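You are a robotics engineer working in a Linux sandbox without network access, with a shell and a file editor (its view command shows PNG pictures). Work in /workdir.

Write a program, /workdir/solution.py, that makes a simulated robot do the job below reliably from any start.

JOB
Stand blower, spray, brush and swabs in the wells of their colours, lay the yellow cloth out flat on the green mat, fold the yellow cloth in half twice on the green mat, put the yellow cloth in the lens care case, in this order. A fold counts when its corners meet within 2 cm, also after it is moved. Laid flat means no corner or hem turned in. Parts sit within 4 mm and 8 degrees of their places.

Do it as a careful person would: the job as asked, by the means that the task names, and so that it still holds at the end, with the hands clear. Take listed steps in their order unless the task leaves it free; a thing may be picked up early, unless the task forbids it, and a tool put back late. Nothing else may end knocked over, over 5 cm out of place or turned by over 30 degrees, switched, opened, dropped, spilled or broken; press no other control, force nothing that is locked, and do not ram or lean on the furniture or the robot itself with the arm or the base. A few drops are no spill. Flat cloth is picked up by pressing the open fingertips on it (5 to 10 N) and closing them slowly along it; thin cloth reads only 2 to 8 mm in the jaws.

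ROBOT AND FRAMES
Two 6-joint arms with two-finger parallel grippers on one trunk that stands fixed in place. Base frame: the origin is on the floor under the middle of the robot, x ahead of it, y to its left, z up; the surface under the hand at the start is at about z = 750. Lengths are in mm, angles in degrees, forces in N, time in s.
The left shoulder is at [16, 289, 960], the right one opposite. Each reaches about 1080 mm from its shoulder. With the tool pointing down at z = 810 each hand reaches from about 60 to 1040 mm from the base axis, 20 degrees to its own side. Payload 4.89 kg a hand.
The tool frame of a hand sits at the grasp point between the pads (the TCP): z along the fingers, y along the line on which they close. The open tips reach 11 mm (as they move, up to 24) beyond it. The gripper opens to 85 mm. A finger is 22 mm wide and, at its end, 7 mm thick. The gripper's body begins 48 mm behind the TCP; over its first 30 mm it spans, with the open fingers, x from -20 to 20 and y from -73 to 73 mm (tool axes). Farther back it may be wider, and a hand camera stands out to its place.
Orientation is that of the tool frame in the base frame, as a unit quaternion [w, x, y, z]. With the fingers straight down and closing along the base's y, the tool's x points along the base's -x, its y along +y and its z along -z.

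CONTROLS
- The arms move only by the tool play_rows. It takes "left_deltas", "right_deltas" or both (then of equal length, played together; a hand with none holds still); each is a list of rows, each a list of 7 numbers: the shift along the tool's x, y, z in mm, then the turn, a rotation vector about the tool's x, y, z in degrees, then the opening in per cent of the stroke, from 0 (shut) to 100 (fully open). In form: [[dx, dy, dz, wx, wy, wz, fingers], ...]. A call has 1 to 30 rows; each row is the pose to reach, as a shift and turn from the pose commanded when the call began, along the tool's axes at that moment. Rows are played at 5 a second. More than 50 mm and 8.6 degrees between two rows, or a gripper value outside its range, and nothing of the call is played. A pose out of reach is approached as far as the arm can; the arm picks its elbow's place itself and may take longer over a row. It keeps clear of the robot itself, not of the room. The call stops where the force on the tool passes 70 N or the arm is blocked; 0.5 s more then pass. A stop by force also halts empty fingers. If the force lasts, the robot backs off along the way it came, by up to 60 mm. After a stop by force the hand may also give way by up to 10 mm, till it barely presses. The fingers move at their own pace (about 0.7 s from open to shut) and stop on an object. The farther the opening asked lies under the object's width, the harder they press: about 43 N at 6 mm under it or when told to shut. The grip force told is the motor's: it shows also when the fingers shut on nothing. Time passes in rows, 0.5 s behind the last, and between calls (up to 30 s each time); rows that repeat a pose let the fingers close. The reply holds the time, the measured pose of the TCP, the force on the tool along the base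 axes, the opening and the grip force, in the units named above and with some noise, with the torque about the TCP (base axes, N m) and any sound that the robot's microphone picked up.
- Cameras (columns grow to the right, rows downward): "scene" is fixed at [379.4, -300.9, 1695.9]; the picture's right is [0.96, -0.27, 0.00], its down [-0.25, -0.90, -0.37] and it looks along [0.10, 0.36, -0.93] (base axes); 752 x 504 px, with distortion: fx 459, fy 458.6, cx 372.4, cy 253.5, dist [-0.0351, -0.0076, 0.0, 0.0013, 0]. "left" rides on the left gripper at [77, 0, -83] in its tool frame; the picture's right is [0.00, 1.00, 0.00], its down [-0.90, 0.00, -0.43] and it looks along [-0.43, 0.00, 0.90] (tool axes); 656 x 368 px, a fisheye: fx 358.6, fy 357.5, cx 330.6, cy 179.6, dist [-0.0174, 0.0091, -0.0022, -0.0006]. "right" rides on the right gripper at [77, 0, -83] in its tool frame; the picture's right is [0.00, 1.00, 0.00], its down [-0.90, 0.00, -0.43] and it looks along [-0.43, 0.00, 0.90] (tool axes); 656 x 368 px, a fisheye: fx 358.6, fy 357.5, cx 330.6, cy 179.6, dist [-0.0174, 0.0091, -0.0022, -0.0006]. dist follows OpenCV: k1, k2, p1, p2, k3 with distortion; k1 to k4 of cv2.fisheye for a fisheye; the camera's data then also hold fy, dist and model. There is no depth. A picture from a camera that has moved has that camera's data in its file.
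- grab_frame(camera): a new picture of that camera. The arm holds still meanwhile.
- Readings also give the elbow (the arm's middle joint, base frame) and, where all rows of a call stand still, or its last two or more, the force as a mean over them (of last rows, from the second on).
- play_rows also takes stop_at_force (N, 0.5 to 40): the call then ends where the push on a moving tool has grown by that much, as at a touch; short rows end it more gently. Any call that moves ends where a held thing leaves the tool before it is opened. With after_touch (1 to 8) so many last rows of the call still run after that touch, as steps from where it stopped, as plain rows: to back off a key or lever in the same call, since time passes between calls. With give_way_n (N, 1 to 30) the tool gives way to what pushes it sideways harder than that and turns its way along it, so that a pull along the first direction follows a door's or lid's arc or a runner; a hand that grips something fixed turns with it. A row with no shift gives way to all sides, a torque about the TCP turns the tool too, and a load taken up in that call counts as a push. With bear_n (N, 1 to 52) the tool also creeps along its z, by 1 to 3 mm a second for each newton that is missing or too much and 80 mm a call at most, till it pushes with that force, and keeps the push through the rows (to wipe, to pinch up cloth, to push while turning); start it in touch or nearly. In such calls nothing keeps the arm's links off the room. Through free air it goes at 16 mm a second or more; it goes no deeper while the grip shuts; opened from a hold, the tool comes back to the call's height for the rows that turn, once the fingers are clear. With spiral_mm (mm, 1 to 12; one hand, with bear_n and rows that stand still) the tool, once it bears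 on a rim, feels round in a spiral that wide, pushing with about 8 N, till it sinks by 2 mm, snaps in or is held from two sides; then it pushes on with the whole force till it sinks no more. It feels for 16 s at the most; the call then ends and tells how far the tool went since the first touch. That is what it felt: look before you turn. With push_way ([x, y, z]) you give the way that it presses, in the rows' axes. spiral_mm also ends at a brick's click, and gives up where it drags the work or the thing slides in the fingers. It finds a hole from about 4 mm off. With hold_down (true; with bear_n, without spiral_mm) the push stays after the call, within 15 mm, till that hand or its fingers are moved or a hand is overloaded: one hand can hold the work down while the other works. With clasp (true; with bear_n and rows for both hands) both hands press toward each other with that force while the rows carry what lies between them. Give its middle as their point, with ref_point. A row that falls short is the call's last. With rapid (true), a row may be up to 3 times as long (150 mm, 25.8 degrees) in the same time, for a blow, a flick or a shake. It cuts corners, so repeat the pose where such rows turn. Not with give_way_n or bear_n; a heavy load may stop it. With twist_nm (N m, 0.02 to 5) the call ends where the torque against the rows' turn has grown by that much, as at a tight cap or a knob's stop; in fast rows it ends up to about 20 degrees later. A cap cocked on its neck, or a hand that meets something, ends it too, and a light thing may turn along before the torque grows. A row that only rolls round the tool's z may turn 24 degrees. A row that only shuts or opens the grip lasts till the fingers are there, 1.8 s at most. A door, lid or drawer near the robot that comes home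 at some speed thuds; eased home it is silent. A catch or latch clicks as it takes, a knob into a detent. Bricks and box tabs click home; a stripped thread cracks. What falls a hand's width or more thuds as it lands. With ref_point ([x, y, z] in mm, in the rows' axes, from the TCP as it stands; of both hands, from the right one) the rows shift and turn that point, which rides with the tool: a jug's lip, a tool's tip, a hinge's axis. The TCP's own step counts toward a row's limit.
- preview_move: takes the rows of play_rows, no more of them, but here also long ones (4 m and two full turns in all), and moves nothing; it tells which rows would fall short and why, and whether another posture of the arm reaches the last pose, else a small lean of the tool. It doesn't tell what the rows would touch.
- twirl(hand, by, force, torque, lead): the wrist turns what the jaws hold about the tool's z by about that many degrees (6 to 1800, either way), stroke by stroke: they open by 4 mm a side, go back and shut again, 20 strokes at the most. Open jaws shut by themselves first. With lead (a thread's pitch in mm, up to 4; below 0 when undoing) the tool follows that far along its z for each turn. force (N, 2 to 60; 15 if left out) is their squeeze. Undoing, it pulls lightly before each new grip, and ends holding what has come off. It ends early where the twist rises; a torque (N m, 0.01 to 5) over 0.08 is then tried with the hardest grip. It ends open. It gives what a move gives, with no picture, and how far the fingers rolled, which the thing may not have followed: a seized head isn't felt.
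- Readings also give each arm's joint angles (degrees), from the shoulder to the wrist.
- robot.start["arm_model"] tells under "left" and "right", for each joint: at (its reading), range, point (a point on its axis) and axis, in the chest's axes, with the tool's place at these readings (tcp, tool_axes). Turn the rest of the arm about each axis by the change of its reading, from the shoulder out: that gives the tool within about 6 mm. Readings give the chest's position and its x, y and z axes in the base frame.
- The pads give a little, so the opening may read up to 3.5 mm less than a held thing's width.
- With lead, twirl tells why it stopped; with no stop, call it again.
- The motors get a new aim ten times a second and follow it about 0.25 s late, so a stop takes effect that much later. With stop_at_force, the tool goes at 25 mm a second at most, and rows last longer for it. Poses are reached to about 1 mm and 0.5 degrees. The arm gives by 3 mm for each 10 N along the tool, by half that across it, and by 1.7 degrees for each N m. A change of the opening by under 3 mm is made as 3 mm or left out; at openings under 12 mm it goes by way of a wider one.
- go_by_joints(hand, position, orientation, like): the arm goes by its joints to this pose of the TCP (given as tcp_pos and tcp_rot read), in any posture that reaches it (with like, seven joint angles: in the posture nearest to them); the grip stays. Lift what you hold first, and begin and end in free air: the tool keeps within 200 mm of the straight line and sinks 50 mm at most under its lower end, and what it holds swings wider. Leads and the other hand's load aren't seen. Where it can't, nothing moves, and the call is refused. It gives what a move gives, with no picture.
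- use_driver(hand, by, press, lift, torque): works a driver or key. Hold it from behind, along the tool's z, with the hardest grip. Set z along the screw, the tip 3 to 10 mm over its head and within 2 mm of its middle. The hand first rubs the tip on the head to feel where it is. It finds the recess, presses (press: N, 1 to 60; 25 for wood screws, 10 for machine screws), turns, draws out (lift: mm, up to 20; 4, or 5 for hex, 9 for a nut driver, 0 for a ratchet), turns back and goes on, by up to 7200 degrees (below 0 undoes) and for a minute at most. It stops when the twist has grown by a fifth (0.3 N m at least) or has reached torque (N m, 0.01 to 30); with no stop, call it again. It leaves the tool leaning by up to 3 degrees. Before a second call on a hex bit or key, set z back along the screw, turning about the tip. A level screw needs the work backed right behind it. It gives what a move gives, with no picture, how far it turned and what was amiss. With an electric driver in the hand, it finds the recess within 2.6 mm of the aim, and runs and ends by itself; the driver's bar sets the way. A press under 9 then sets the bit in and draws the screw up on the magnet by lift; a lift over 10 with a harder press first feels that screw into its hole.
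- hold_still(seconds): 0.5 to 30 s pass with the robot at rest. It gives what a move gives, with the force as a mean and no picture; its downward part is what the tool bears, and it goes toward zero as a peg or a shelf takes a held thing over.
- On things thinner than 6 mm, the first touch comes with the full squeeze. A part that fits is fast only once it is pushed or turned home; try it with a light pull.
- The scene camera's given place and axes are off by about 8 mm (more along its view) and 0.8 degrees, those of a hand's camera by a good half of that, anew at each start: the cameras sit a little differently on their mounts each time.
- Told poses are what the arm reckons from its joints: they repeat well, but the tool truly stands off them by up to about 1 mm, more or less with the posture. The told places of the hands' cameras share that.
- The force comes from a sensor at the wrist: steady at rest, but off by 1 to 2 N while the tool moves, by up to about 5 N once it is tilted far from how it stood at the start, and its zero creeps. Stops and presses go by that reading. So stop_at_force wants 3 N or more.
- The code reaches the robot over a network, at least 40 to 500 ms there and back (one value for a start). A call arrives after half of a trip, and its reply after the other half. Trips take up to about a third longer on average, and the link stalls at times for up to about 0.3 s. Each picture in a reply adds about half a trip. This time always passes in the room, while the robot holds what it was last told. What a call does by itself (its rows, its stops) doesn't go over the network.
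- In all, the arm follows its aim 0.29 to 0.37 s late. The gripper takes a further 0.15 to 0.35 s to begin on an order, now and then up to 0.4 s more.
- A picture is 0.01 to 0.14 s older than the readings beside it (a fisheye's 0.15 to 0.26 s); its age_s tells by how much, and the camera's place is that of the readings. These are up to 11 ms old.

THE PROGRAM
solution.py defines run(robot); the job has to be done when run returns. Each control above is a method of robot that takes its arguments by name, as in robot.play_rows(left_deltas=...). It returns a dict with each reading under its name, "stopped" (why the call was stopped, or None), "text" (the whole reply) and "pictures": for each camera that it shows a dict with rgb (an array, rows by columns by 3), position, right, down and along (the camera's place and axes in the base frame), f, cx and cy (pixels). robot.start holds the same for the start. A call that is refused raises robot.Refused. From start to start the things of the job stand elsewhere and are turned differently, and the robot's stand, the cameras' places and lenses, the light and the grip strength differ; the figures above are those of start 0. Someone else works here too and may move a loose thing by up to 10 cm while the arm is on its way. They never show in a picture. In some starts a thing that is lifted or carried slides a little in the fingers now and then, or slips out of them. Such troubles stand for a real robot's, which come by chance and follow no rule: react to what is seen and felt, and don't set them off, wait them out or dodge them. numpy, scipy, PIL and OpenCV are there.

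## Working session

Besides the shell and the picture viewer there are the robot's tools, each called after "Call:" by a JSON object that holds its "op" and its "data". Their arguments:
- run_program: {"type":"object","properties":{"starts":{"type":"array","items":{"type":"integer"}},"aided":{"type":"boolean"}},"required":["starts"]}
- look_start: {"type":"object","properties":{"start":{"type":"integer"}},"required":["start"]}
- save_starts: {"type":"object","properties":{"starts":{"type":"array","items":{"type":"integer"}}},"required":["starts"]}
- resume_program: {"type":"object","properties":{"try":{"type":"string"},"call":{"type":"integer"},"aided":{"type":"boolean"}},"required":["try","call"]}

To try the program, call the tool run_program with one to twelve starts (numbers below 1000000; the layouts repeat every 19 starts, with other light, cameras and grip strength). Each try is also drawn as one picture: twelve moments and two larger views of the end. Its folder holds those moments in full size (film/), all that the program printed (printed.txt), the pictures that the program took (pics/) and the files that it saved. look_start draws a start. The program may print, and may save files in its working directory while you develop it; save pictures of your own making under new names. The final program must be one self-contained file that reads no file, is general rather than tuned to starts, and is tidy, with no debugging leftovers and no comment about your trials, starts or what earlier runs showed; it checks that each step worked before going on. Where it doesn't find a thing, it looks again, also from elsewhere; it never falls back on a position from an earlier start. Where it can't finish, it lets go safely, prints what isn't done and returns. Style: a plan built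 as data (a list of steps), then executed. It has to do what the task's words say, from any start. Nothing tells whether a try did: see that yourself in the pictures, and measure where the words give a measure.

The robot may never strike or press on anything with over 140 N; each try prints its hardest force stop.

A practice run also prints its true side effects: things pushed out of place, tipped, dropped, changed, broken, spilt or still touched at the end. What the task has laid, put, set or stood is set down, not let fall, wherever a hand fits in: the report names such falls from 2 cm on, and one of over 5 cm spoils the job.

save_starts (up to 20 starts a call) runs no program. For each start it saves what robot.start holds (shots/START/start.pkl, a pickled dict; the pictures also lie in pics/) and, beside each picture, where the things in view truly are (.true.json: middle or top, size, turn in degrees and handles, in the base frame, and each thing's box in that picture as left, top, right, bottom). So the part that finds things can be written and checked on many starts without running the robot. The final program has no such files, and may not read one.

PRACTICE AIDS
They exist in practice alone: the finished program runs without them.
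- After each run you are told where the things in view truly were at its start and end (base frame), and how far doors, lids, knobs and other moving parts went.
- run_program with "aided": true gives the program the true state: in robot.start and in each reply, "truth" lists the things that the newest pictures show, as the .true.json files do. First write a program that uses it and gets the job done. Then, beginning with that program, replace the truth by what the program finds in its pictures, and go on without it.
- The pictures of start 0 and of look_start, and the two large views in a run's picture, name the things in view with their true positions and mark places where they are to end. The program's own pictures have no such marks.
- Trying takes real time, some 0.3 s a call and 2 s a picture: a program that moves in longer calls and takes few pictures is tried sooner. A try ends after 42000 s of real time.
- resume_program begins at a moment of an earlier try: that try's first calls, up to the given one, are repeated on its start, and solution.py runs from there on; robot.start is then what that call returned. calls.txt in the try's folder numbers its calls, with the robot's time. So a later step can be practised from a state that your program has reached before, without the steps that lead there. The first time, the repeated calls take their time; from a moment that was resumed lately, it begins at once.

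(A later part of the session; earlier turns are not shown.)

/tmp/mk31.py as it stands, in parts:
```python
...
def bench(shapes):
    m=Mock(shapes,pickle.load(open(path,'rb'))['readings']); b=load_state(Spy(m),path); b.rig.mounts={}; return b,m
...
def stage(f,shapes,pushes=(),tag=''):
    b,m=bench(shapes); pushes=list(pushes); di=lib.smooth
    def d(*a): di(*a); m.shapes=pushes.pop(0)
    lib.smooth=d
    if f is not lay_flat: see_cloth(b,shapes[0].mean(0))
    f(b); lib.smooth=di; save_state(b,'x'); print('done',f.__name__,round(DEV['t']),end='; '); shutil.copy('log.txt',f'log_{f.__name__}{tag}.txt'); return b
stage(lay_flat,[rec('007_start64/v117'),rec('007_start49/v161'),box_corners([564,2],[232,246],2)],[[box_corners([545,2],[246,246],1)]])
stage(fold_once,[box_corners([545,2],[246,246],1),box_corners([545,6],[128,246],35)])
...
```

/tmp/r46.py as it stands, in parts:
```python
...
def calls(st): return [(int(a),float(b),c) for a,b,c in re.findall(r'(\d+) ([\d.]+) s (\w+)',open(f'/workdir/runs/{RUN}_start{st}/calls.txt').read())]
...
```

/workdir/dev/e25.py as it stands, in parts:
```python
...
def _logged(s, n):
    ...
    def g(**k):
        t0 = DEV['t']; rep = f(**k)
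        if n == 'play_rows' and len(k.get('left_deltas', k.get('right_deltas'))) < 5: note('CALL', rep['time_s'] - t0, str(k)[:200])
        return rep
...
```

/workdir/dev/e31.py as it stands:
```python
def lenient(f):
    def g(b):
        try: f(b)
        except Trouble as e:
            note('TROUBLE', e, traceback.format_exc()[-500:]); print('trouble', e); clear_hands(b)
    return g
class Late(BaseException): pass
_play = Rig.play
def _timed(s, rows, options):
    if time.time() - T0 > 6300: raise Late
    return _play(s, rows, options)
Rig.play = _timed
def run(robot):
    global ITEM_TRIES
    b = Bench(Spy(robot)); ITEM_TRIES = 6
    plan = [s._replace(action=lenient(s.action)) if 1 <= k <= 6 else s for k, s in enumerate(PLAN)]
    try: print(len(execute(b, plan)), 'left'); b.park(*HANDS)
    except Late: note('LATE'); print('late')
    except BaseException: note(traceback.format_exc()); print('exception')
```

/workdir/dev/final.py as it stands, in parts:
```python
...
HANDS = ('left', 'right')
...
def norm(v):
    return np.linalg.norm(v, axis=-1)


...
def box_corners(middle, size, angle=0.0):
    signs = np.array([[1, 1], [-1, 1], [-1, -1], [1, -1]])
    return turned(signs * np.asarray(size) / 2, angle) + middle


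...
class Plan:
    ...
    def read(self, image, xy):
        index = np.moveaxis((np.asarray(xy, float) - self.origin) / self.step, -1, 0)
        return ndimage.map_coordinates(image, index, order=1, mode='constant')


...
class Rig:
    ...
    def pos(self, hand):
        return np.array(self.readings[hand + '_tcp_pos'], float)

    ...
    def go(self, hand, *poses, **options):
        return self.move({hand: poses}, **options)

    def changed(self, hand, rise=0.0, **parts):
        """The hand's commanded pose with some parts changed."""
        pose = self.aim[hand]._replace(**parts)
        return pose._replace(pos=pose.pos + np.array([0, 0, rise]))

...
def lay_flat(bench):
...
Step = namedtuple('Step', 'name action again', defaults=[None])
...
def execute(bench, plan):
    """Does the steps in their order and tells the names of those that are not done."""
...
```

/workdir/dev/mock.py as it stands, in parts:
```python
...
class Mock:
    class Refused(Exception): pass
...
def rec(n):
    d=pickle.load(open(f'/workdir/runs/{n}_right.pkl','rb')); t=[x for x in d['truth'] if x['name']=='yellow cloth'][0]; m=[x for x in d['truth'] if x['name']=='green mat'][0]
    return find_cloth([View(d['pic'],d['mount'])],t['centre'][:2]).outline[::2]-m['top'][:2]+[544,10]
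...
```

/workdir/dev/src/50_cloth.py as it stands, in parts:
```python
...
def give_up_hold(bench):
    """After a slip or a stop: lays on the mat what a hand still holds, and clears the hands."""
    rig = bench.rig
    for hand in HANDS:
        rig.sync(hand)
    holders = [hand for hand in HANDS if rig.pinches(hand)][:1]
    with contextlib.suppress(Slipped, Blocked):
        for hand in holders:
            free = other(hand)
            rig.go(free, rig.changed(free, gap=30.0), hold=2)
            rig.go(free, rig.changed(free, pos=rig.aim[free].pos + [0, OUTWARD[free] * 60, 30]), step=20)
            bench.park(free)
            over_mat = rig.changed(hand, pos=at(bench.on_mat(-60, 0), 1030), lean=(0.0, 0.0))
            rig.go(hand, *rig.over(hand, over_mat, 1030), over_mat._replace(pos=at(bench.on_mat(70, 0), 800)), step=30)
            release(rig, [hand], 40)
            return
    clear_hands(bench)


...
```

```bash
cd /workdir/dev; cat > /tmp/mk47.py <<'E'
src=open('/tmp/mk31.py').read()
exec(src[:src.index('stage(lay_flat,')])
# a curled corner: stroke, then smooth
sq=box_corners([556,2],[240,246],1)
def blunt(p,i,leg):
    a,c,b=p[i-1],p[i],p[(i+1)%4]
    return np.array([*p[:i],c+(a-c)/norm(a-c)*leg,c+(b-c)/norm(b-c)*leg,*p[i+1:]])
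for i in range(4):
    b,m=bench([rec('007_start64/v117'),blunt(np.array(sq),i,22)]); log=[]
    un,sm=lib.uncurl,lib.smooth
    def u(bn,c,tip):
        p0=m.play_rows
        def rec_(**k):
            r=p0(**k); log.append(('rows',[(h,len(k[h+'_deltas']),np.round(r[h+'_tcp_pos']).tolist()) for h in HANDS if h+'_deltas' in k])); return r
        m.play_rows=rec_; un(bn,c,tip); m.play_rows=p0; m.held=False; log.append(('uncurl',tip.round())); m.shapes=[np.array(sq)]
    def s(*a): sm(*a); log.append('smooth'); m.shapes=[box_corners([545,2],[246,246],1) if len(m.shapes[0])==4 else blunt(np.array(box_corners([545,2],[246,246],1)),i,22)]
    lib.uncurl,lib.smooth=u,s
    lay_flat(b); lib.uncurl,lib.smooth=un,sm; print(i,log)
# a stop in the middle of a move, reported for an early row
b,m=bench([sq]); rig=b.rig; rig.go('left',rig.changed('left',gap=0.0)); p0=m.play_rows; n=[0]
def stopping(**k):
    n[0]+=1
    if n[0]==1:
        r=p0(left_deltas=k['left_deltas'][:10]); return {**r,'stopped':'stopped in row 3 (left hand): the held thing left the tool'}
    print('resumed with',len(k['left_deltas']),'rows'); return p0(**k)
m.play_rows=stopping; goal=rig.changed('left',pos=rig.aim['left'].pos+[0,-480,0]); rig.go('left',goal,step=13,hold=1); print(norm(rig.pos('left')-goal.pos)); m.play_rows=p0
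# a refusal is a setback; time and count limits end the run
for limit in (1e9,10):
    lib.TIME_LIMIT=limit; b,m=bench([sq]); calls=[0]
    def bad(bn):
        calls[0]+=1
        if calls[0]<3: raise m.Refused('row 1')
    lib.save_state=lambda *a: None
    print(execute(b,[Step('a',lambda bn: None),Step('b',bad,'a'),Step('c',lambda bn: None)]))
E
python3 /tmp/mk47.py && python3 strip.py && diff <(cat ../solution.py) final.py | head -230
```

```text
0 ['smooth', ('rows', [('right', 12, [340.0, -520.0, 1030.0])]), ('rows', [('left', 12, [631.0, 90.0, 787.0])]), ('rows', [('left', 15, [671.0, 132.0, 805.0])]), ('uncurl', array([666., 126.]))]
1 [('rows', [('right', 12, [340.0, -520.0, 1030.0])]), ('rows', [('left', 11, [471.0, 86.0, 788.0])]), ('rows', [('left', 15, [430.0, 127.0, 806.0])]), ('uncurl', array([435., 121.]))]
2 [('rows', [('left', 12, [340.0, 520.0, 1030.0])]), ('rows', [('right', 11, [474.0, -85.0, 787.0])]), ('rows', [('right', 15, [434.0, -128.0, 805.0])]), ('uncurl', array([ 440., -122.]))]
3 ['smooth', ('rows', [('left', 12, [340.0, 520.0, 1030.0])]), ('rows', [('right', 12, [634.0, -83.0, 787.0])]), ('rows', [('right', 15, [676.0, -123.0, 805.0])]), ('uncurl', array([ 670., -117.]))]
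resumed with 21 rows
resumed with 21 rows
5.685478640793911e-12
217 s, done: a
217 s, setback: b: row 1
8 s, done: a
8 s, setback: b: row 1
16 s, done: a
16 s, done: b
16 s, done: c
[]
217 s, done: a
217 s, setback: b: row 1
Cannot b: it takes too long
['b', 'c']
undefined set()
unused set()
long lines [] semicolons ['Lengths are in mm, angles in degrees, forces in N; places are in the base frame.', "    print('Not done: ' + '; '.join(undone) if undone else 'The job is done.')"]
2357 lines
851,852c851,852
<     def move(self, paths, step=45.0, hold=0, **options):
<         """Moves hands together through equally many poses each; True if a touch that was asked for ended it."""
---
>     def rows_along(self, paths, step):
>         """Short steps from the commanded poses through equally many poses for each hand."""
859c859
<             count = int(np.ceil(count))
---
>             count = int(np.ceil(count - 1e-6))
862c862,866
<         rows = {hand: poses[1:] + poses[-1:] * hold for hand, poses in rows.items()}
---
>         return {hand: poses[1:] for hand, poses in rows.items()}
> 
>     def move(self, paths, step=45.0, hold=0, **options):
>         """Moves hands together along their paths; True if a touch that was asked for ended it."""
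>         rows = {hand: poses + poses[-1:] * hold for hand, poses in self.rows_along(paths, step).items()}
871c875
<             rows = {hand: poses[played:] for hand, poses in rows.items()}
---
>             rows = self.rows_along({hand: poses[played:] for hand, poses in rows.items()}, step)
942c946
< TIME_LIMIT = 1900.0
---
> TIME_LIMIT = 1150.0
967,968c971,972
<     def mind_time(self):
<         if self.now() > TIME_LIMIT:
---
>     def mind_time(self, needed=0.0):
>         if self.now() + needed > TIME_LIMIT:
1597,1598c1601
< FLAT_ROUNDS = 22
< HEM_DEPTH = 17.0     # how far inside a neat packet's outline a hem may lie
---
> FLAT_ROUNDS = 32
1602a1606,1609
> # Where a packet lies, by how much it may be wider there, how far round its corner hems count and how far inside they may lie.
> Bed = namedtuple('Bed', 'level slack reach depth')
> ON_MAT, IN_TRAY = Bed(MAT_Z, 0.0, 45, 23.5), Bed(CASE_FLOOR_Z, 3.5, 80, 21.5)
> 
1874a1882,1908
> def hems_meeting(cloth, x, y):
>     """Where the two hems by a corner of the cloth's rectangle would meet."""
>     inside = turned(box_corner(cloth, x, y) - cloth.outline, -cloth.angle) * [x, y]
>     insets = [np.median([0, *inside[(np.abs(inside[:, 1 - k] - 50) < 22) & (inside[:, k] < 45), k]]) for k in (0, 1)]
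>     return box_corner(cloth, x, y) - turned(np.multiply(insets, [x, y]), cloth.angle)
> 
> 
> def curled_tips(bench, cloth):
>     """Where those corners of an open cloth belong whose tips stand up; those at a ridge only once that is pulled flat."""
>     share = cloth.area / CLOTH_SIDE ** 2
>     if share < 0.92 or np.abs(cloth.size - CLOTH_SIDE).max() > 16:
>         return []
>     tips = [hems_meeting(cloth, x, y) for x in (-1, 1) for y in (-1, 1) if share > 0.965 or x != bench.ridge]
>     return [tip for tip in tips if 8.5 < norm(cloth.outline - tip).min() < 26
>             and box_distance(tip, bench.mat.middle, MAT_SIZE, bench.mat.angle) < 5]
> 
> 
> def uncurl(bench, cloth, tip):
>     """Strokes a curled tip outward, with shut fingers that pass just over the flat cloth."""
>     rig, outward = bench.rig, unit(heading(tip - cloth.middle))
>     hand, pose = free_grip(bench, tip, 0.0, tip - outward * 50)
>     start, end = (standing(pose, tip + outward * ahead, MAT_Z + 4.5) for ahead in (-50, 8))
>     bench.park(other(hand))
>     rig.go(hand, *rig.over(hand, backed(start, 45), CLEAR_Z), backed(start, 20), backed(start, 7), hold=1)
>     rig.go(hand, start, start, end, backed(end, 25), step=7)
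> 
> 
1904c1938
<     tried, stale, widest, draws = [], 0, 0.0, 0
---
>     tried, stale, widest, draws, strokes = [], 0, 0.0, 0, 0
1909c1943,1944
<         allowance = 1.5 * (2 - draws) if to_smooth else np.clip(2 * (attempt - 3), 0, 13)
---
>         curled = curled_tips(bench, cloth) if strokes > 0 else []
>         allowance = 1.5 * (2 - draws) if to_smooth or curled else np.clip(2 * (attempt - 3), 0, 13)
1920a1956,1959
>             elif curled and not (to_smooth and draws == 2):
>                 strokes, stale = strokes - 1, stale - 1
>                 for tip in curled:
>                     uncurl(bench, cloth, tip)
1929c1968
<                     tried, draws = [ends] if is_open(cloth) and abs(turn) < 45 else [], 2
---
>                     tried, draws, strokes = [ends] if is_open(cloth) and abs(turn) < 45 else [], 2, 2
1965,1966c2004,2005
<     return (cloth.size.max() < CLOTH_SIDE / 2 + 12.5 + slack + allowance and cloth.size.min() > CLOTH_SIDE / 2 + 1 - allowance
<             and cloth.area > (0.925 - (slack + allowance) / 200) * cloth.size.prod())
---
>     return (cloth.size.max() < CLOTH_SIDE / 2 + 14 + slack + allowance and cloth.size.min() > CLOTH_SIDE / 2 + 0.5 - allowance
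>             and cloth.area > (0.905 - allowance / 300) * cloth.size.prod())
1983c2022
< def hem_depth(view, corner, level):
---
> def hem_depth(view, corner, bed):
1985c2024
<     plan = Plan(view, corner, 95, level + 6, 0.6)
---
>     plan = Plan(view, corner, 95, bed.level + 6, 0.6)
1991c2030
<     shadows = (wide - fine > 0.05) & patch & ndimage.binary_erosion(plan.seen, iterations=6) & (norm(plan.xy - corner) < 80)
---
>     shadows = (wide - fine > 0.1) & patch & ndimage.binary_erosion(plan.seen, iterations=6) & (norm(plan.xy - corner) < bed.reach)
1995c2034
< def check_packet(bench, level, slack=0.0):
---
> def check_packet(bench, bed):
1998c2037
<     if not is_packet(packet, bench.leeway, slack):
---
>     if not is_packet(packet, bench.leeway, bed.slack):
2003,2005c2042,2044
<         if pose := close_pose(bench, 'left', corner, level, heading(packet.middle - corner) + side):
<             depth = hem_depth(bench.look('left', pose), corner, level)
<             if depth > HEM_DEPTH + bench.leeway:
---
>         if pose := close_pose(bench, 'left', corner, bed.level, heading(packet.middle - corner) + side):
>             depth = hem_depth(bench.look('left', pose), corner, bed)
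>             if depth > bed.depth + bench.leeway:
2156c2195
<     check_packet(bench, MAT_Z)
---
>     check_packet(bench, ON_MAT)
2213c2252
<     for depth in (29, 31, 27, 33):
---
>     for depth in (29, 31, 27):
2215c2254
<         if not is_packet(packet, bench.leeway + 10):
---
>         if not is_packet(packet, bench.leeway + 3):
2228,2229c2267,2269
<     rig.go(hand, *[standing(begin, begin.pos[:2] - outward * back, MAT_Z + rise) for back, rise in ((5, 35), (30, 90), (45, 225))],
<            step=20, hold=1)
---
>     lift = [standing(begin, begin.pos[:2] - outward * back, MAT_Z + rise) for back, rise in ((5, 35), (30, 90), (36, 145), (45, 225))]
>     rig.go(hand, *lift[:3], step=10)
>     rig.go(hand, lift[3], step=16, hold=1)
2242c2282
<     check_packet(bench, CASE_FLOOR_Z, 4.5)
---
>     check_packet(bench, IN_TRAY)
2252c2292
<     if not (inside and is_packet(packet, bench.leeway + 10)):
---
>     if not (inside and is_packet(packet, bench.leeway + 8)):
2274a2315,2325
> LAYING_OUT = 170.0     # the seconds that it takes at least to lay folded cloth out anew
> 
> 
> def recover(bench, mishap, setbacks):
>     """Frees the hands for another attempt; each further one is judged a little more mildly."""
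>     if not isinstance(mishap, Spoiled):
>         give_up_hold(bench)
>     if setbacks > SETBACKS:
>         raise Trouble('it has gone wrong too often')
>     bench.mind_time(LAYING_OUT)
>     bench.leeway = min(max(setbacks - 2, 0), 3)
2279,2298c2330,2344
<     names = [step.name for step in plan]
<     index, setbacks = 0, 0
<     while index < len(plan):
<         step = plan[index]
<         try:
<             step.action(bench)
<             print(f'{bench.now():.0f} s, done: {step.name}')
<             index += 1
<         except (Spoiled, Slipped, Blocked) as mishap:
<             print(f'{bench.now():.0f} s, setback: {step.name}: {mishap}')
<             if not isinstance(mishap, Spoiled):
<                 give_up_hold(bench)
<             setbacks += 1
<             if setbacks > SETBACKS:
<                 break
<             bench.leeway = max(bench.now() - (TIME_LIMIT - 450), 0) / 40
<             index = names.index(step.again or step.name)
<         except (Trouble, bench.rig.robot.Refused) as trouble:
<             print(f'Cannot {step.name}: {trouble}')
<             break
---
>     names, refused = [step.name for step in plan], bench.rig.robot.Refused
>     index, setbacks = 0, itertools.count(1)
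>     try:
>         while index < len(plan):
>             step = plan[index]
>             try:
>                 step.action(bench)
>                 print(f'{bench.now():.0f} s, done: {step.name}')
>                 index += 1
>             except (Spoiled, Slipped, Blocked, refused) as mishap:
>                 print(f'{bench.now():.0f} s, setback: {step.name}: {mishap}')
>                 recover(bench, mishap, next(setbacks))
>                 index = names.index(step.again or step.name)
>     except (Trouble, refused) as trouble:
>         print(f'Cannot {names[index]}: {trouble}')
```

```bash
cd /workdir/dev; python3 - <<'E'
p='src/50_cloth.py'; s=open(p).read()
old='''and clears the hands."""
    rig = bench.rig
'''
assert s.count(old)==1
open(p,'w').write(s.replace(old,'''and clears the hands."""
    rig, bench.busy = bench.rig, None
'''))
E
./mk.sh; python3 /tmp/mk31.py && python3 strip.py && cp final.py ../solution.py && cp -r src src_047 && python3 -c "import ast;ast.parse(open('../solution.py').read())"; grep -n "TIME_LIMIT" ../solution.py
```

```text
done lay_flat 88; done fold_once 36; done fold_again 61; done pack 56; hang ok
undefined set()
unused set()
long lines [] semicolons ['Lengths are in mm, angles in degrees, forces in N; places are in the base frame.', "    print('Not done: ' + '; '.join(undone) if undone else 'The job is done.')"]
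2357 lines
946:TIME_LIMIT = 1150.0
972:        if self.now() + needed > TIME_LIMIT:
```

Call:
{"op": "run_program", "data": {"starts": [267,268,269,270,271,272,273,274,275,276,277,278], "aided": false}}

```text
start 267: the program ran to its end; ended at 1157 s after 493 calls; force stops 2, the hardest at 446 N; side effects: none; picture: runs/047_start267/film.png
truly, at the start (base frame, mm): lens care case middle [565.0, 177.0, 766.0], turned 69.0 degrees; orange air blower middle [445.0, -235.0, 799.0], turned 171.0 degrees; blue spray bottle middle [514.0, -249.0, 791.0], turned 105.0 degrees; green lens brush middle [437.0, -326.0, 794.0], turned -83.0 degrees; purple swab tube middle [509.0, -396.0, 787.0], turned -1.0 degrees; yellow cloth middle [639.0, -291.0, 763.0], its own corners [[627.0, -197.0, 751.0], [578.0, -267.0, 751.0], [566.0, -381.0, 751.0], [752.0, -284.0, 751.0]], 40% lying open; green mat top [544.0, 10.0, 752.0], turned -90.0 degrees; lens care case top [600.0, 164.0, 757.0], turned 69.0 degrees; tilt foot middle [826.0, -356.0, 857.0], turned -78.0 degrees; lens cap middle [783.0, -433.0, 822.0], turned -78.0 degrees; focus ring middle [792.0, -431.0, 822.0], turned to 20.0 degrees (shut 0.0, open 120.0); rubber foot middle [831.0, -222.0, 868.0], turned -78.0 degrees; rubber foot middle [880.0, -445.0, 868.0], turned -78.0 degrees; console power button middle [824.0, 57.0, 788.0], slid to -0.0 (shut 0.0, open 2.0); projector middle [917.0, -320.0, 810.0], turned -78.0 degrees
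truly, at the end (base frame, mm): lens care case middle [565.0, 175.0, 766.0], turned 69.0 degrees; orange air blower middle [449.0, 148.0, 806.0], turned 20.0 degrees; blue spray bottle middle [467.0, 195.0, 798.0], turned 112.0 degrees; green lens brush middle [483.0, 237.0, 800.0], turned -100.0 degrees; purple swab tube middle [500.0, 278.0, 793.0], turned 2.0 degrees; yellow cloth middle [601.0, 157.0, 761.0], its own corners [[634.0, 79.0, 765.0], [632.0, 82.0, 763.0], [637.0, 88.0, 763.0], [629.0, 81.0, 769.0]], 27% lying open; green mat top [544.0, 10.0, 752.0], turned -90.0 degrees; lens care case top [599.0, 162.0, 757.0], turned 69.0 degrees; white power plug middle [441.0, -703.0, 755.0], turned 0.0 degrees; white power plug middle [483.0, -703.0, 755.0], turned 0.0 degrees; folded orange t-shirt middle [255.0, 731.0, 750.0], turned -1.0 degrees; red video plug middle [526.0, -703.0, 756.0], turned 0.0 degrees; red video plug middle [568.0, -703.0, 756.0], turned 0.0 degrees; white power lead middle [462.0, -831.0, 753.0]
truly, parts that move: focus ring turns from 0 (shut) to 120 (open) degrees: 20 at the start, 20 to 20 on the way, 20 at the end; console power button slides from 0 (shut) to 2 (open) mm: -0 at the start, -0 to -0 on the way, -0 at the end; inner pliers handle turns from 0 (shut) to 172 (open) degrees: -0 at the start, -0 to -0 on the way, -0 at the end
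15 s, done: look over the table
260 s, done: stand the blower in its well
290 s, done: stand the spray in its well
321 s, done: stand the brush in its well
353 s, done: stand the swabs in its well
392 s, done: make room on the mat
396 s, done: check the items before the cloth
593 s, done: lay the cloth out flat
636 s, done: fold the cloth in half
692 s, setback: fold the cloth in half again: the folded cloth measures 130 by 138 mm
699 s, done: make room on the mat
703 s, done: check the items before the cloth
925 s, done: lay the cloth out flat
966 s, done: fold the cloth in half
1036 s, done: fold the cloth in half again
1101 s, done: put the cloth in the case
1144 s, done: put the case back in its place
1148 s, done: check the items
1152 s, done: check the cloth
The job is done.

start 268: the program ran to its end; ended at 1018 s after 458 calls; force stops 0; side effects: none; picture: runs/047_start268/film.png
truly, at the start (base frame, mm): lens care case middle [632.0, 308.0, 765.0], turned 0.0 degrees; orange air blower middle [570.0, -324.0, 799.0], turned -5.0 degrees; blue spray bottle middle [489.0, -293.0, 791.0], turned -83.0 degrees; green lens brush middle [546.0, -163.0, 794.0], turned 32.0 degrees; purple swab tube middle [628.0, -374.0, 787.0], turned 69.0 degrees; yellow cloth middle [674.0, -245.0, 764.0], its own corners [[681.0, -145.0, 751.0], [633.0, -225.0, 751.0], [621.0, -288.0, 782.0], [767.0, -212.0, 753.0]], 33% lying open; green mat top [594.0, 60.0, 752.0], turned -90.0 degrees; lens care case top [632.0, 270.0, 757.0], turned 0.0 degrees; lens cap middle [833.0, -383.0, 822.0], turned -78.0 degrees; tilt foot middle [876.0, -306.0, 857.0], turned -77.0 degrees; focus ring middle [842.0, -381.0, 822.0], turned to 20.0 degrees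 (shut 0.0, open 120.0); console power button middle [874.0, 107.0, 788.0], slid to -0.0 (shut 0.0, open 2.0); rubber foot middle [881.0, -172.0, 868.0], turned -78.0 degrees
truly, at the end (base frame, mm): lens care case middle [633.0, 310.0, 765.0], turned 1.0 degrees; orange air blower middle [563.0, 408.0, 804.0], turned -5.0 degrees; blue spray bottle middle [613.0, 409.0, 797.0], turned -80.0 degrees; green lens brush middle [658.0, 409.0, 799.0], turned 33.0 degrees; purple swab tube middle [702.0, 409.0, 792.0], turned 74.0 degrees; yellow cloth middle [631.0, 269.0, 761.0], its own corners [[580.0, 208.0, 774.0], [580.0, 214.0, 771.0], [578.0, 210.0, 763.0], [582.0, 210.0, 760.0]], 26% lying open; green mat top [594.0, 60.0, 752.0], turned -90.0 degrees; lens care case top [634.0, 272.0, 757.0], turned 1.0 degrees; white power plug middle [491.0, -653.0, 755.0], turned 0.0 degrees; white power plug middle [533.0, -653.0, 755.0], turned 0.0 degrees; folded orange t-shirt middle [308.0, 790.0, 771.0], turned 1.0 degrees; red video plug middle [576.0, -653.0, 756.0], turned 0.0 degrees; folded orange t-shirt middle [305.0, 781.0, 750.0], turned -1.0 degrees; red video plug middle [618.0, -653.0, 756.0], turned 0.0 degrees; white power lead middle [512.0, -781.0, 753.0]
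truly, parts that move: focus ring turns from 0 (shut) to 120 (open) degrees: 20 at the start, 20 to 20 on the way, 20 at the end; console power button slides from 0 (shut) to 2 (open) mm: -0 at the start, -0 to -0 on the way, -0 at the end
14 s, done: look over the table
93 s, done: stand the blower in its well
125 s, done: stand the spray in its well
172 s, done: stand the brush in its well
249 s, done: stand the swabs in its well
277 s, done: make room on the mat
279 s, done: check the items before the cloth
450 s, done: lay the cloth out flat
490 s, done: fold the cloth in half
551 s, done: fold the cloth in half again
644 s, setback: put the cloth in the case: the hands get no hold
651 s, done: make room on the mat
654 s, done: check the items before the cloth
825 s, done: lay the cloth out flat
865 s, done: fold the cloth in half
929 s, done: fold the cloth in half again
987 s, done: put the cloth in the case
1009 s, done: put the case back in its place
1012 s, done: check the items
1014 s, done: check the cloth
The job is done.

start 269: the program ran to its end; ended at 752 s after 345 calls; force stops 0; side effects: none; picture: runs/047_start269/film.png
truly, at the start (base frame, mm): lens care case middle [794.0, 278.0, 765.0], turned 92.0 degrees; orange air blower middle [616.0, -124.0, 799.0], turned -109.0 degrees; blue spray bottle middle [660.0, -202.0, 791.0], turned -82.0 degrees; green lens brush middle [684.0, -360.0, 794.0], turned -44.0 degrees; purple swab tube middle [646.0, -422.0, 787.0], turned -69.0 degrees; yellow cloth middle [736.0, -294.0, 764.0], its own corners [[749.0, -208.0, 751.0], [680.0, -265.0, 751.0], [675.0, -355.0, 811.0], [849.0, -325.0, 752.0]], 36% lying open; green mat top [694.0, 60.0, 752.0], turned -90.0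 degrees; lens care case top [831.0, 280.0, 756.0], turned 92.0 degrees; lens cap middle [933.0, -383.0, 822.0], turned -78.0 degrees; tilt foot middle [976.0, -306.0, 857.0], turned -78.0 degrees; focus ring middle [942.0, -381.0, 822.0], turned to 20.0 degrees (shut 0.0, open 120.0)
truly, at the end (base frame, mm): lens care case middle [794.0, 276.0, 765.0], turned 93.0 degrees; orange air blower middle [699.0, 204.0, 806.0], turned -112.0 degrees; blue spray bottle middle [697.0, 254.0, 798.0], turned -121.0 degrees; green lens brush middle [695.0, 300.0, 800.0], turned -46.0 degrees; purple swab tube middle [693.0, 343.0, 792.0], turned -68.0 degrees; yellow cloth middle [840.0, 274.0, 761.0], its own corners [[908.0, 233.0, 758.0], [897.0, 221.0, 764.0], [903.0, 219.0, 768.0], [902.0, 224.0, 769.0]], 27% lying open; green mat top [694.0, 60.0, 752.0], turned -90.0 degrees; lens care case top [831.0, 278.0, 756.0], turned 93.0 degrees; folded orange t-shirt middle [408.0, 790.0, 771.0], turned 1.0 degrees; folded orange t-shirt middle [405.0, 781.0, 750.0], turned -1.0 degrees; white power plug middle [591.0, -653.0, 755.0], turned 0.0 degrees; white power plug middle [633.0, -653.0, 755.0], turned 0.0 degrees
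truly, parts that move: focus ring turns from 0 (shut) to 120 (open) degrees: 20 at the start, 20 to 20 on the way, 20 at the end; brown spares box right lid wing turns from 90 (shut) to 0 (open) degrees: 0 at the start, 0 to 0 on the way, 0 at the end; brown spares box lid flap turns from 90 (shut) to 0 (open) degrees: 0 at the start, 0 to 0 on the way, 0 at the end; console power button slides from 0 (shut) to 2 (open) mm: -0 at the start, -0 to -0 on the way, -0 at the end
13 s, done: look over the table
59 s, done: stand the blower in its well
94 s, done: stand the spray in its well
182 s, done: stand the brush in its well
257 s, done: stand the swabs in its well
298 s, done: make room on the mat
306 s, done: check the items before the cloth
547 s, done: lay the cloth out flat
586 s, done: fold the cloth in half
645 s, done: fold the cloth in half again
711 s, done: put the cloth in the case
738 s, done: put the case back in its place
742 s, done: check the items
748 s, done: check the cloth
The job is done.

start 270: the program ran to its end; ended at 1036 s after 419 calls; force stops 0; side effects: none; picture: runs/047_start270/film.png
truly, at the start (base frame, mm): lens care case middle [523.0, 428.0, 764.0], turned 93.0 degrees; orange air blower middle [439.0, -151.0, 799.0], turned -53.0 degrees; blue spray bottle middle [507.0, -338.0, 791.0], turned -77.0 degrees; green lens brush middle [398.0, -89.0, 794.0], turned 117.0 degrees; purple swab tube middle [481.0, -261.0, 787.0], turned 85.0 degrees; yellow cloth middle [589.0, -212.0, 765.0], its own corners [[587.0, -122.0, 751.0], [534.0, -188.0, 751.0], [537.0, -277.0, 759.0], [685.0, -175.0, 753.0]], 35% lying open; green mat top [494.0, 110.0, 752.0], turned -90.0 degrees; lens care case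 top [560.0, 430.0, 755.0], turned 93.0 degrees; rubber foot middle [781.0, -122.0, 868.0], turned -78.0 degrees; tilt foot middle [776.0, -256.0, 857.0], turned -78.0 degrees; lens cap middle [733.0, -333.0, 822.0], turned -78.0 degrees; focus ring middle [742.0, -331.0, 822.0], turned to 20.0 degrees (shut 0.0, open 120.0); console power button middle [774.0, 157.0, 788.0], slid to -0.0 (shut 0.0, open 2.0); remote control middle [720.0, 550.0, 759.0], turned -6.0 degrees; rubber foot middle [830.0, -345.0, 868.0], turned -78.0 degrees; games console middle [908.0, 265.0, 777.0], turned -90.0 degrees
truly, at the end (base frame, mm): lens care case middle [523.0, 428.0, 764.0], turned 93.0 degrees; orange air blower middle [429.0, 354.0, 804.0], turned -48.0 degrees; blue spray bottle middle [426.0, 405.0, 796.0], turned -62.0 degrees; green lens brush middle [424.0, 451.0, 799.0], turned 114.0 degrees; purple swab tube middle [421.0, 494.0, 792.0], turned 87.0 degrees; yellow cloth middle [465.0, 96.0, 759.0], its own corners [[395.0, 68.0, 761.0], [434.0, 36.0, 754.0], [405.0, 34.0, 753.0], [410.0, 37.0, 755.0]], 26% lying open; green mat top [494.0, 110.0, 752.0], turned -90.0 degrees; lens care case top [560.0, 430.0, 755.0], turned 93.0 degrees; white power plug middle [391.0, -603.0, 755.0], turned 0.0 degrees; white power plug middle [433.0, -603.0, 755.0], turned 0.0 degrees; red video plug middle [476.0, -603.0, 756.0], turned 0.0 degrees; red video plug middle [518.0, -603.0, 756.0], turned 0.0 degrees; white power lead middle [412.0, -731.0, 753.0]; red video lead middle [497.0, -731.0, 753.0]; folded orange t-shirt middle [208.0, 840.0, 771.0], turned 1.0 degrees; folded orange t-shirt middle [205.0, 831.0, 750.0], turned -1.0 degrees
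truly, parts that move: focus ring turns from 0 (shut) to 120 (open) degrees: 20 at the start, 20 to 20 on the way, 20 at the end; console power button slides from 0 (shut) to 2 (open) mm: -0 at the start, -0 to -0 on the way, -0 at the end
16 s, done: look over the table
73 s, done: stand the blower in its well
115 s, done: stand the spray in its well
148 s, done: stand the brush in its well
184 s, done: stand the swabs in its well
189 s, done: make room on the mat
200 s, done: check the items before the cloth
446 s, done: lay the cloth out flat
489 s, done: fold the cloth in half
561 s, done: fold the cloth in half again
664 s, setback: put the cloth in the case: the hands get no hold
671 s, done: make room on the mat
683 s, done: check the items before the cloth
915 s, done: lay the cloth out flat
959 s, done: fold the cloth in half
1022 s, setback: fold the cloth in half again: the folded cloth measures 137 by 126 mm
Cannot fold the cloth in half again: it takes too long
Not done: fold the cloth in half again; put the cloth in the case; put the case back in its place; check the items; check the cloth

start 271: the program ran to its end; ended at 1216 s after 497 calls; force stops 0; side effects: none; picture: runs/047_start271/film.png
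truly, at the start (base frame, mm): lens care case middle [655.0, 334.0, 765.0], turned 18.0 degrees; orange air blower middle [534.0, -201.0, 799.0], turned 83.0 degrees; blue spray bottle middle [614.0, -150.0, 791.0], turned 131.0 degrees; green lens brush middle [590.0, -218.0, 794.0], turned -27.0 degrees; purple swab tube middle [609.0, -388.0, 787.0], turned -173.0 degrees; yellow cloth middle [719.0, -285.0, 763.0], its own corners [[709.0, -178.0, 751.0], [659.0, -261.0, 751.0], [654.0, -389.0, 759.0], [792.0, -293.0, 751.0]], 38% lying open; green mat top [644.0, 60.0, 752.0], turned -90.0 degrees; lens care case top [667.0, 298.0, 756.0], turned 18.0 degrees; rubber foot middle [931.0, -172.0, 868.0], turned -78.0 degrees; tilt foot middle [926.0, -306.0, 857.0], turned -78.0 degrees; lens cap middle [883.0, -383.0, 822.0], turned -78.0 degrees; focus ring middle [892.0, -381.0, 822.0], turned to 20.0 degrees (shut 0.0, open 120.0)
truly, at the end (base frame, mm): lens care case middle [657.0, 332.0, 765.0], turned 18.0 degrees; orange air blower middle [561.0, 405.0, 804.0], turned 97.0 degrees; blue spray bottle middle [608.0, 421.0, 797.0], turned 116.0 degrees; green lens brush middle [650.0, 434.0, 799.0], turned -27.0 degrees; purple swab tube middle [692.0, 448.0, 792.0], turned -167.0 degrees; yellow cloth middle [666.0, 294.0, 762.0], its own corners [[635.0, 222.0, 758.0], [627.0, 235.0, 763.0], [628.0, 219.0, 768.0], [628.0, 224.0, 758.0]], 26% lying open; green mat top [644.0, 60.0, 752.0], turned -90.0 degrees; lens care case top [669.0, 297.0, 757.0], turned 18.0 degrees; white power plug middle [541.0, -653.0, 755.0], turned 0.0 degrees; folded orange t-shirt middle [358.0, 790.0, 771.0], turned 1.0 degrees; folded orange t-shirt middle [355.0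, 781.0, 750.0], turned -1.0 degrees; white power plug middle [583.0, -653.0, 755.0], turned 0.0 degrees; red video plug middle [626.0, -653.0, 756.0], turned 0.0 degrees; brown spares box right lid wing middle [75.0, 706.0, 741.0], turned to 0.0 degrees (shut 90.0, open 0.0); brown spares box lid flap middle [171.0, 805.0, 741.0], turned to 0.0 degrees (shut 90.0, open 0.0); white power lead middle [562.0, -781.0, 753.0]
truly, parts that move: focus ring turns from 0 (shut) to 120 (open) degrees: 20 at the start, 20 to 20 on the way, 20 at the end; brown spares box right lid wing turns from 90 (shut) to 0 (open) degrees: 0 at the start, 0 to 0 on the way, 0 at the end; brown spares box lid flap turns from 90 (shut) to 0 (open) degrees: 0 at the start, 0 to 0 on the way, 0 at the end; console power button slides from 0 (shut) to 2 (open) mm: -0 at the start, -0 to -0 on the way, -0 at the end
16 s, done: look over the table
87 s, done: stand the blower in its well
120 s, done: stand the spray in its well
153 s, done: stand the brush in its well
214 s, done: stand the swabs in its well
246 s, done: make room on the mat
249 s, done: check the items before the cloth
468 s, done: lay the cloth out flat
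511 s, done: fold the cloth in half
580 s, done: fold the cloth in half again
638 s, setback: put the cloth in the case: a hem lies 22 mm inside the others
642 s, done: make room on the mat
645 s, done: check the items before the cloth
997 s, done: lay the cloth out flat
1041 s, done: fold the cloth in half
1114 s, done: fold the cloth in half again
1180 s, done: put the cloth in the case
1205 s, done: put the case back in its place
1208 s, done: check the items
1211 s, done: check the cloth
The job is done.

start 272: the program ran to its end; ended at 584 s after 256 calls; force stops 0; side effects: none; picture: runs/047_start272/film.png
truly, at the start (base frame, mm): lens care case middle [779.0, 188.0, 766.0], turned -112.0 degrees; orange air blower middle [614.0, -219.0, 799.0], turned 144.0 degrees; blue spray bottle middle [587.0, -312.0, 791.0], turned 30.0 degrees; green lens brush middle [746.0, -441.0, 794.0], turned 32.0 degrees; purple swab tube middle [692.0, -414.0, 787.0], turned -162.0 degrees; yellow cloth middle [755.0, -267.0, 765.0], its own corners [[762.0, -189.0, 751.0], [713.0, -253.0, 751.0], [686.0, -376.0, 751.0], [854.0, -250.0, 751.0]], 39% lying open; green mat top [694.0, 10.0, 752.0], turned -90.0 degrees; lens care case top [744.0, 202.0, 757.0], turned -112.0 degrees; white power plug middle [591.0, -703.0, 755.0], turned 0.0 degrees; white power plug middle [633.0, -703.0, 755.0], turned 0.0 degrees; red video plug middle [676.0, -703.0, 756.0], turned 0.0 degrees; lens cap middle [933.0, -433.0, 822.0], turned -78.0 degrees; red video plug middle [718.0, -703.0, 756.0], turned 0.0 degrees; focus ring middle [942.0, -431.0, 822.0], turned to 20.0 degrees (shut 0.0, open 120.0)
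truly, at the end (base frame, mm): lens care case middle [781.0, 190.0, 766.0], turned -113.0 degrees; orange air blower middle [898.0, 215.0, 805.0], turned 167.0 degrees; blue spray bottle middle [879.0, 169.0, 798.0], turned 36.0 degrees; green lens brush middle [861.0, 127.0, 802.0], turned 38.0 degrees; purple swab tube middle [844.0, 87.0, 795.0], turned -156.0 degrees; yellow cloth middle [746.0, 203.0, 760.0], its own corners [[780.0, 125.0, 762.0], [774.0, 131.0, 758.0], [772.0, 129.0, 759.0], [776.0, 123.0, 762.0]], 27% lying open; green mat top [694.0, 10.0, 752.0], turned -90.0 degrees; lens care case top [747.0, 204.0, 757.0], turned -113.0 degrees; folded orange t-shirt middle [408.0, 740.0, 771.0], turned 1.0 degrees; folded orange t-shirt middle [405.0, 731.0, 750.0], turned -1.0 degrees; white power plug middle [591.0, -703.0, 755.0], turned 0.0 degrees; white power plug middle [633.0, -703.0, 755.0], turned 0.0 degrees
truly, parts that move: focus ring turns from 0 (shut) to 120 (open) degrees: 20 at the start, 20 to 20 on the way, 20 at the end; brown spares box right lid wing turns from 90 (shut) to 0 (open) degrees: 0 at the start, 0 to 0 on the way, 0 at the end; brown spares box lid flap turns from 90 (shut) to 0 (open) degrees: 0 at the start, 0 to 0 on the way, 0 at the end; brown spares box lid turns from 90 (shut) to 0 (open) degrees: -0 at the start, -0 to -0 on the way, -0 at the end; console power button slides from 0 (shut) to 2 (open) mm: -0 at the start, -0 to -0 on the way, -0 at the end
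14 s, done: look over the table
81 s, done: stand the blower in its well
136 s, done: stand the spray in its well
198 s, done: stand the brush in its well
255 s, done: stand the swabs in its well
292 s, done: make room on the mat
295 s, done: check the items before the cloth
377 s, done: lay the cloth out flat
416 s, done: fold the cloth in half
483 s, done: fold the cloth in half again
539 s, done: put the cloth in the case
571 s, done: put the case back in its place
575 s, done: check the items
579 s, done: check the cloth
The job is done.

start 273: the program ran to its end; ended at 620 s after 246 calls; force stops 0; side effects: none; picture: runs/047_start273/film.png
truly, at the start (base frame, mm): lens care case middle [563.0, 177.0, 766.0], turned -19.0 degrees; orange air blower middle [470.0, -236.0, 799.0], turned 100.0 degrees; blue spray bottle middle [474.0, -469.0, 791.0], turned -47.0 degrees; green lens brush middle [466.0, -300.0, 794.0], turned 124.0 degrees; purple swab tube middle [518.0, -341.0, 787.0], turned -135.0 degrees; yellow cloth middle [618.0, -301.0, 767.0], its own corners [[630.0, -200.0, 751.0], [580.0, -280.0, 751.0], [547.0, -412.0, 751.0], [713.0, -288.0, 755.0]], 35% lying open; green mat top [544.0, 10.0, 752.0], turned -90.0 degrees; lens care case top [551.0, 141.0, 757.0], turned -19.0 degrees; console power button middle [824.0, 57.0, 788.0], slid to -0.0 (shut 0.0, open 2.0); lens cap middle [783.0, -433.0, 822.0], turned -78.0 degrees; focus ring middle [792.0, -431.0, 822.0], turned to 20.0 degrees (shut 0.0, open 120.0); tilt foot middle [826.0, -356.0, 857.0], turned -78.0 degrees; rubber foot middle [831.0, -222.0, 868.0], turned -78.0 degrees; white power plug middle [483.0, -703.0, 755.0], turned 0.0 degrees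; red video plug middle [526.0, -703.0, 756.0], turned 0.0 degrees; white power plug middle [441.0, -703.0, 755.0], turned 0.0 degrees
truly, at the end (base frame, mm): lens care case middle [561.0, 176.0, 766.0], turned -19.0 degrees; orange air blower middle [529.0, 291.0, 805.0], turned 146.0 degrees; blue spray bottle middle [577.0, 275.0, 797.0], turned -1.0 degrees; green lens brush middle [618.0, 260.0, 800.0], turned 176.0 degrees; purple swab tube middle [660.0, 246.0, 793.0], turned -137.0 degrees; yellow cloth middle [548.0, 141.0, 763.0], its own corners [[477.0, 110.0, 763.0], [477.0, 111.0, 759.0], [472.0, 107.0, 760.0], [472.0, 110.0, 761.0]], 26% lying open; green mat top [544.0, 10.0, 752.0], turned -90.0 degrees; lens care case top [548.0, 140.0, 757.0], turned -19.0 degrees; white power plug middle [441.0, -703.0, 755.0], turned 0.0 degrees; folded orange t-shirt middle [258.0, 740.0, 771.0], turned 1.0 degrees; white power plug middle [483.0, -703.0, 755.0], turned 0.0 degrees; folded orange t-shirt middle [255.0, 731.0, 750.0], turned -1.0 degrees; red video plug middle [526.0, -703.0, 756.0], turned 0.0 degrees; red video plug middle [568.0, -703.0, 756.0], turned 0.0 degrees; white power lead middle [462.0, -831.0, 753.0]
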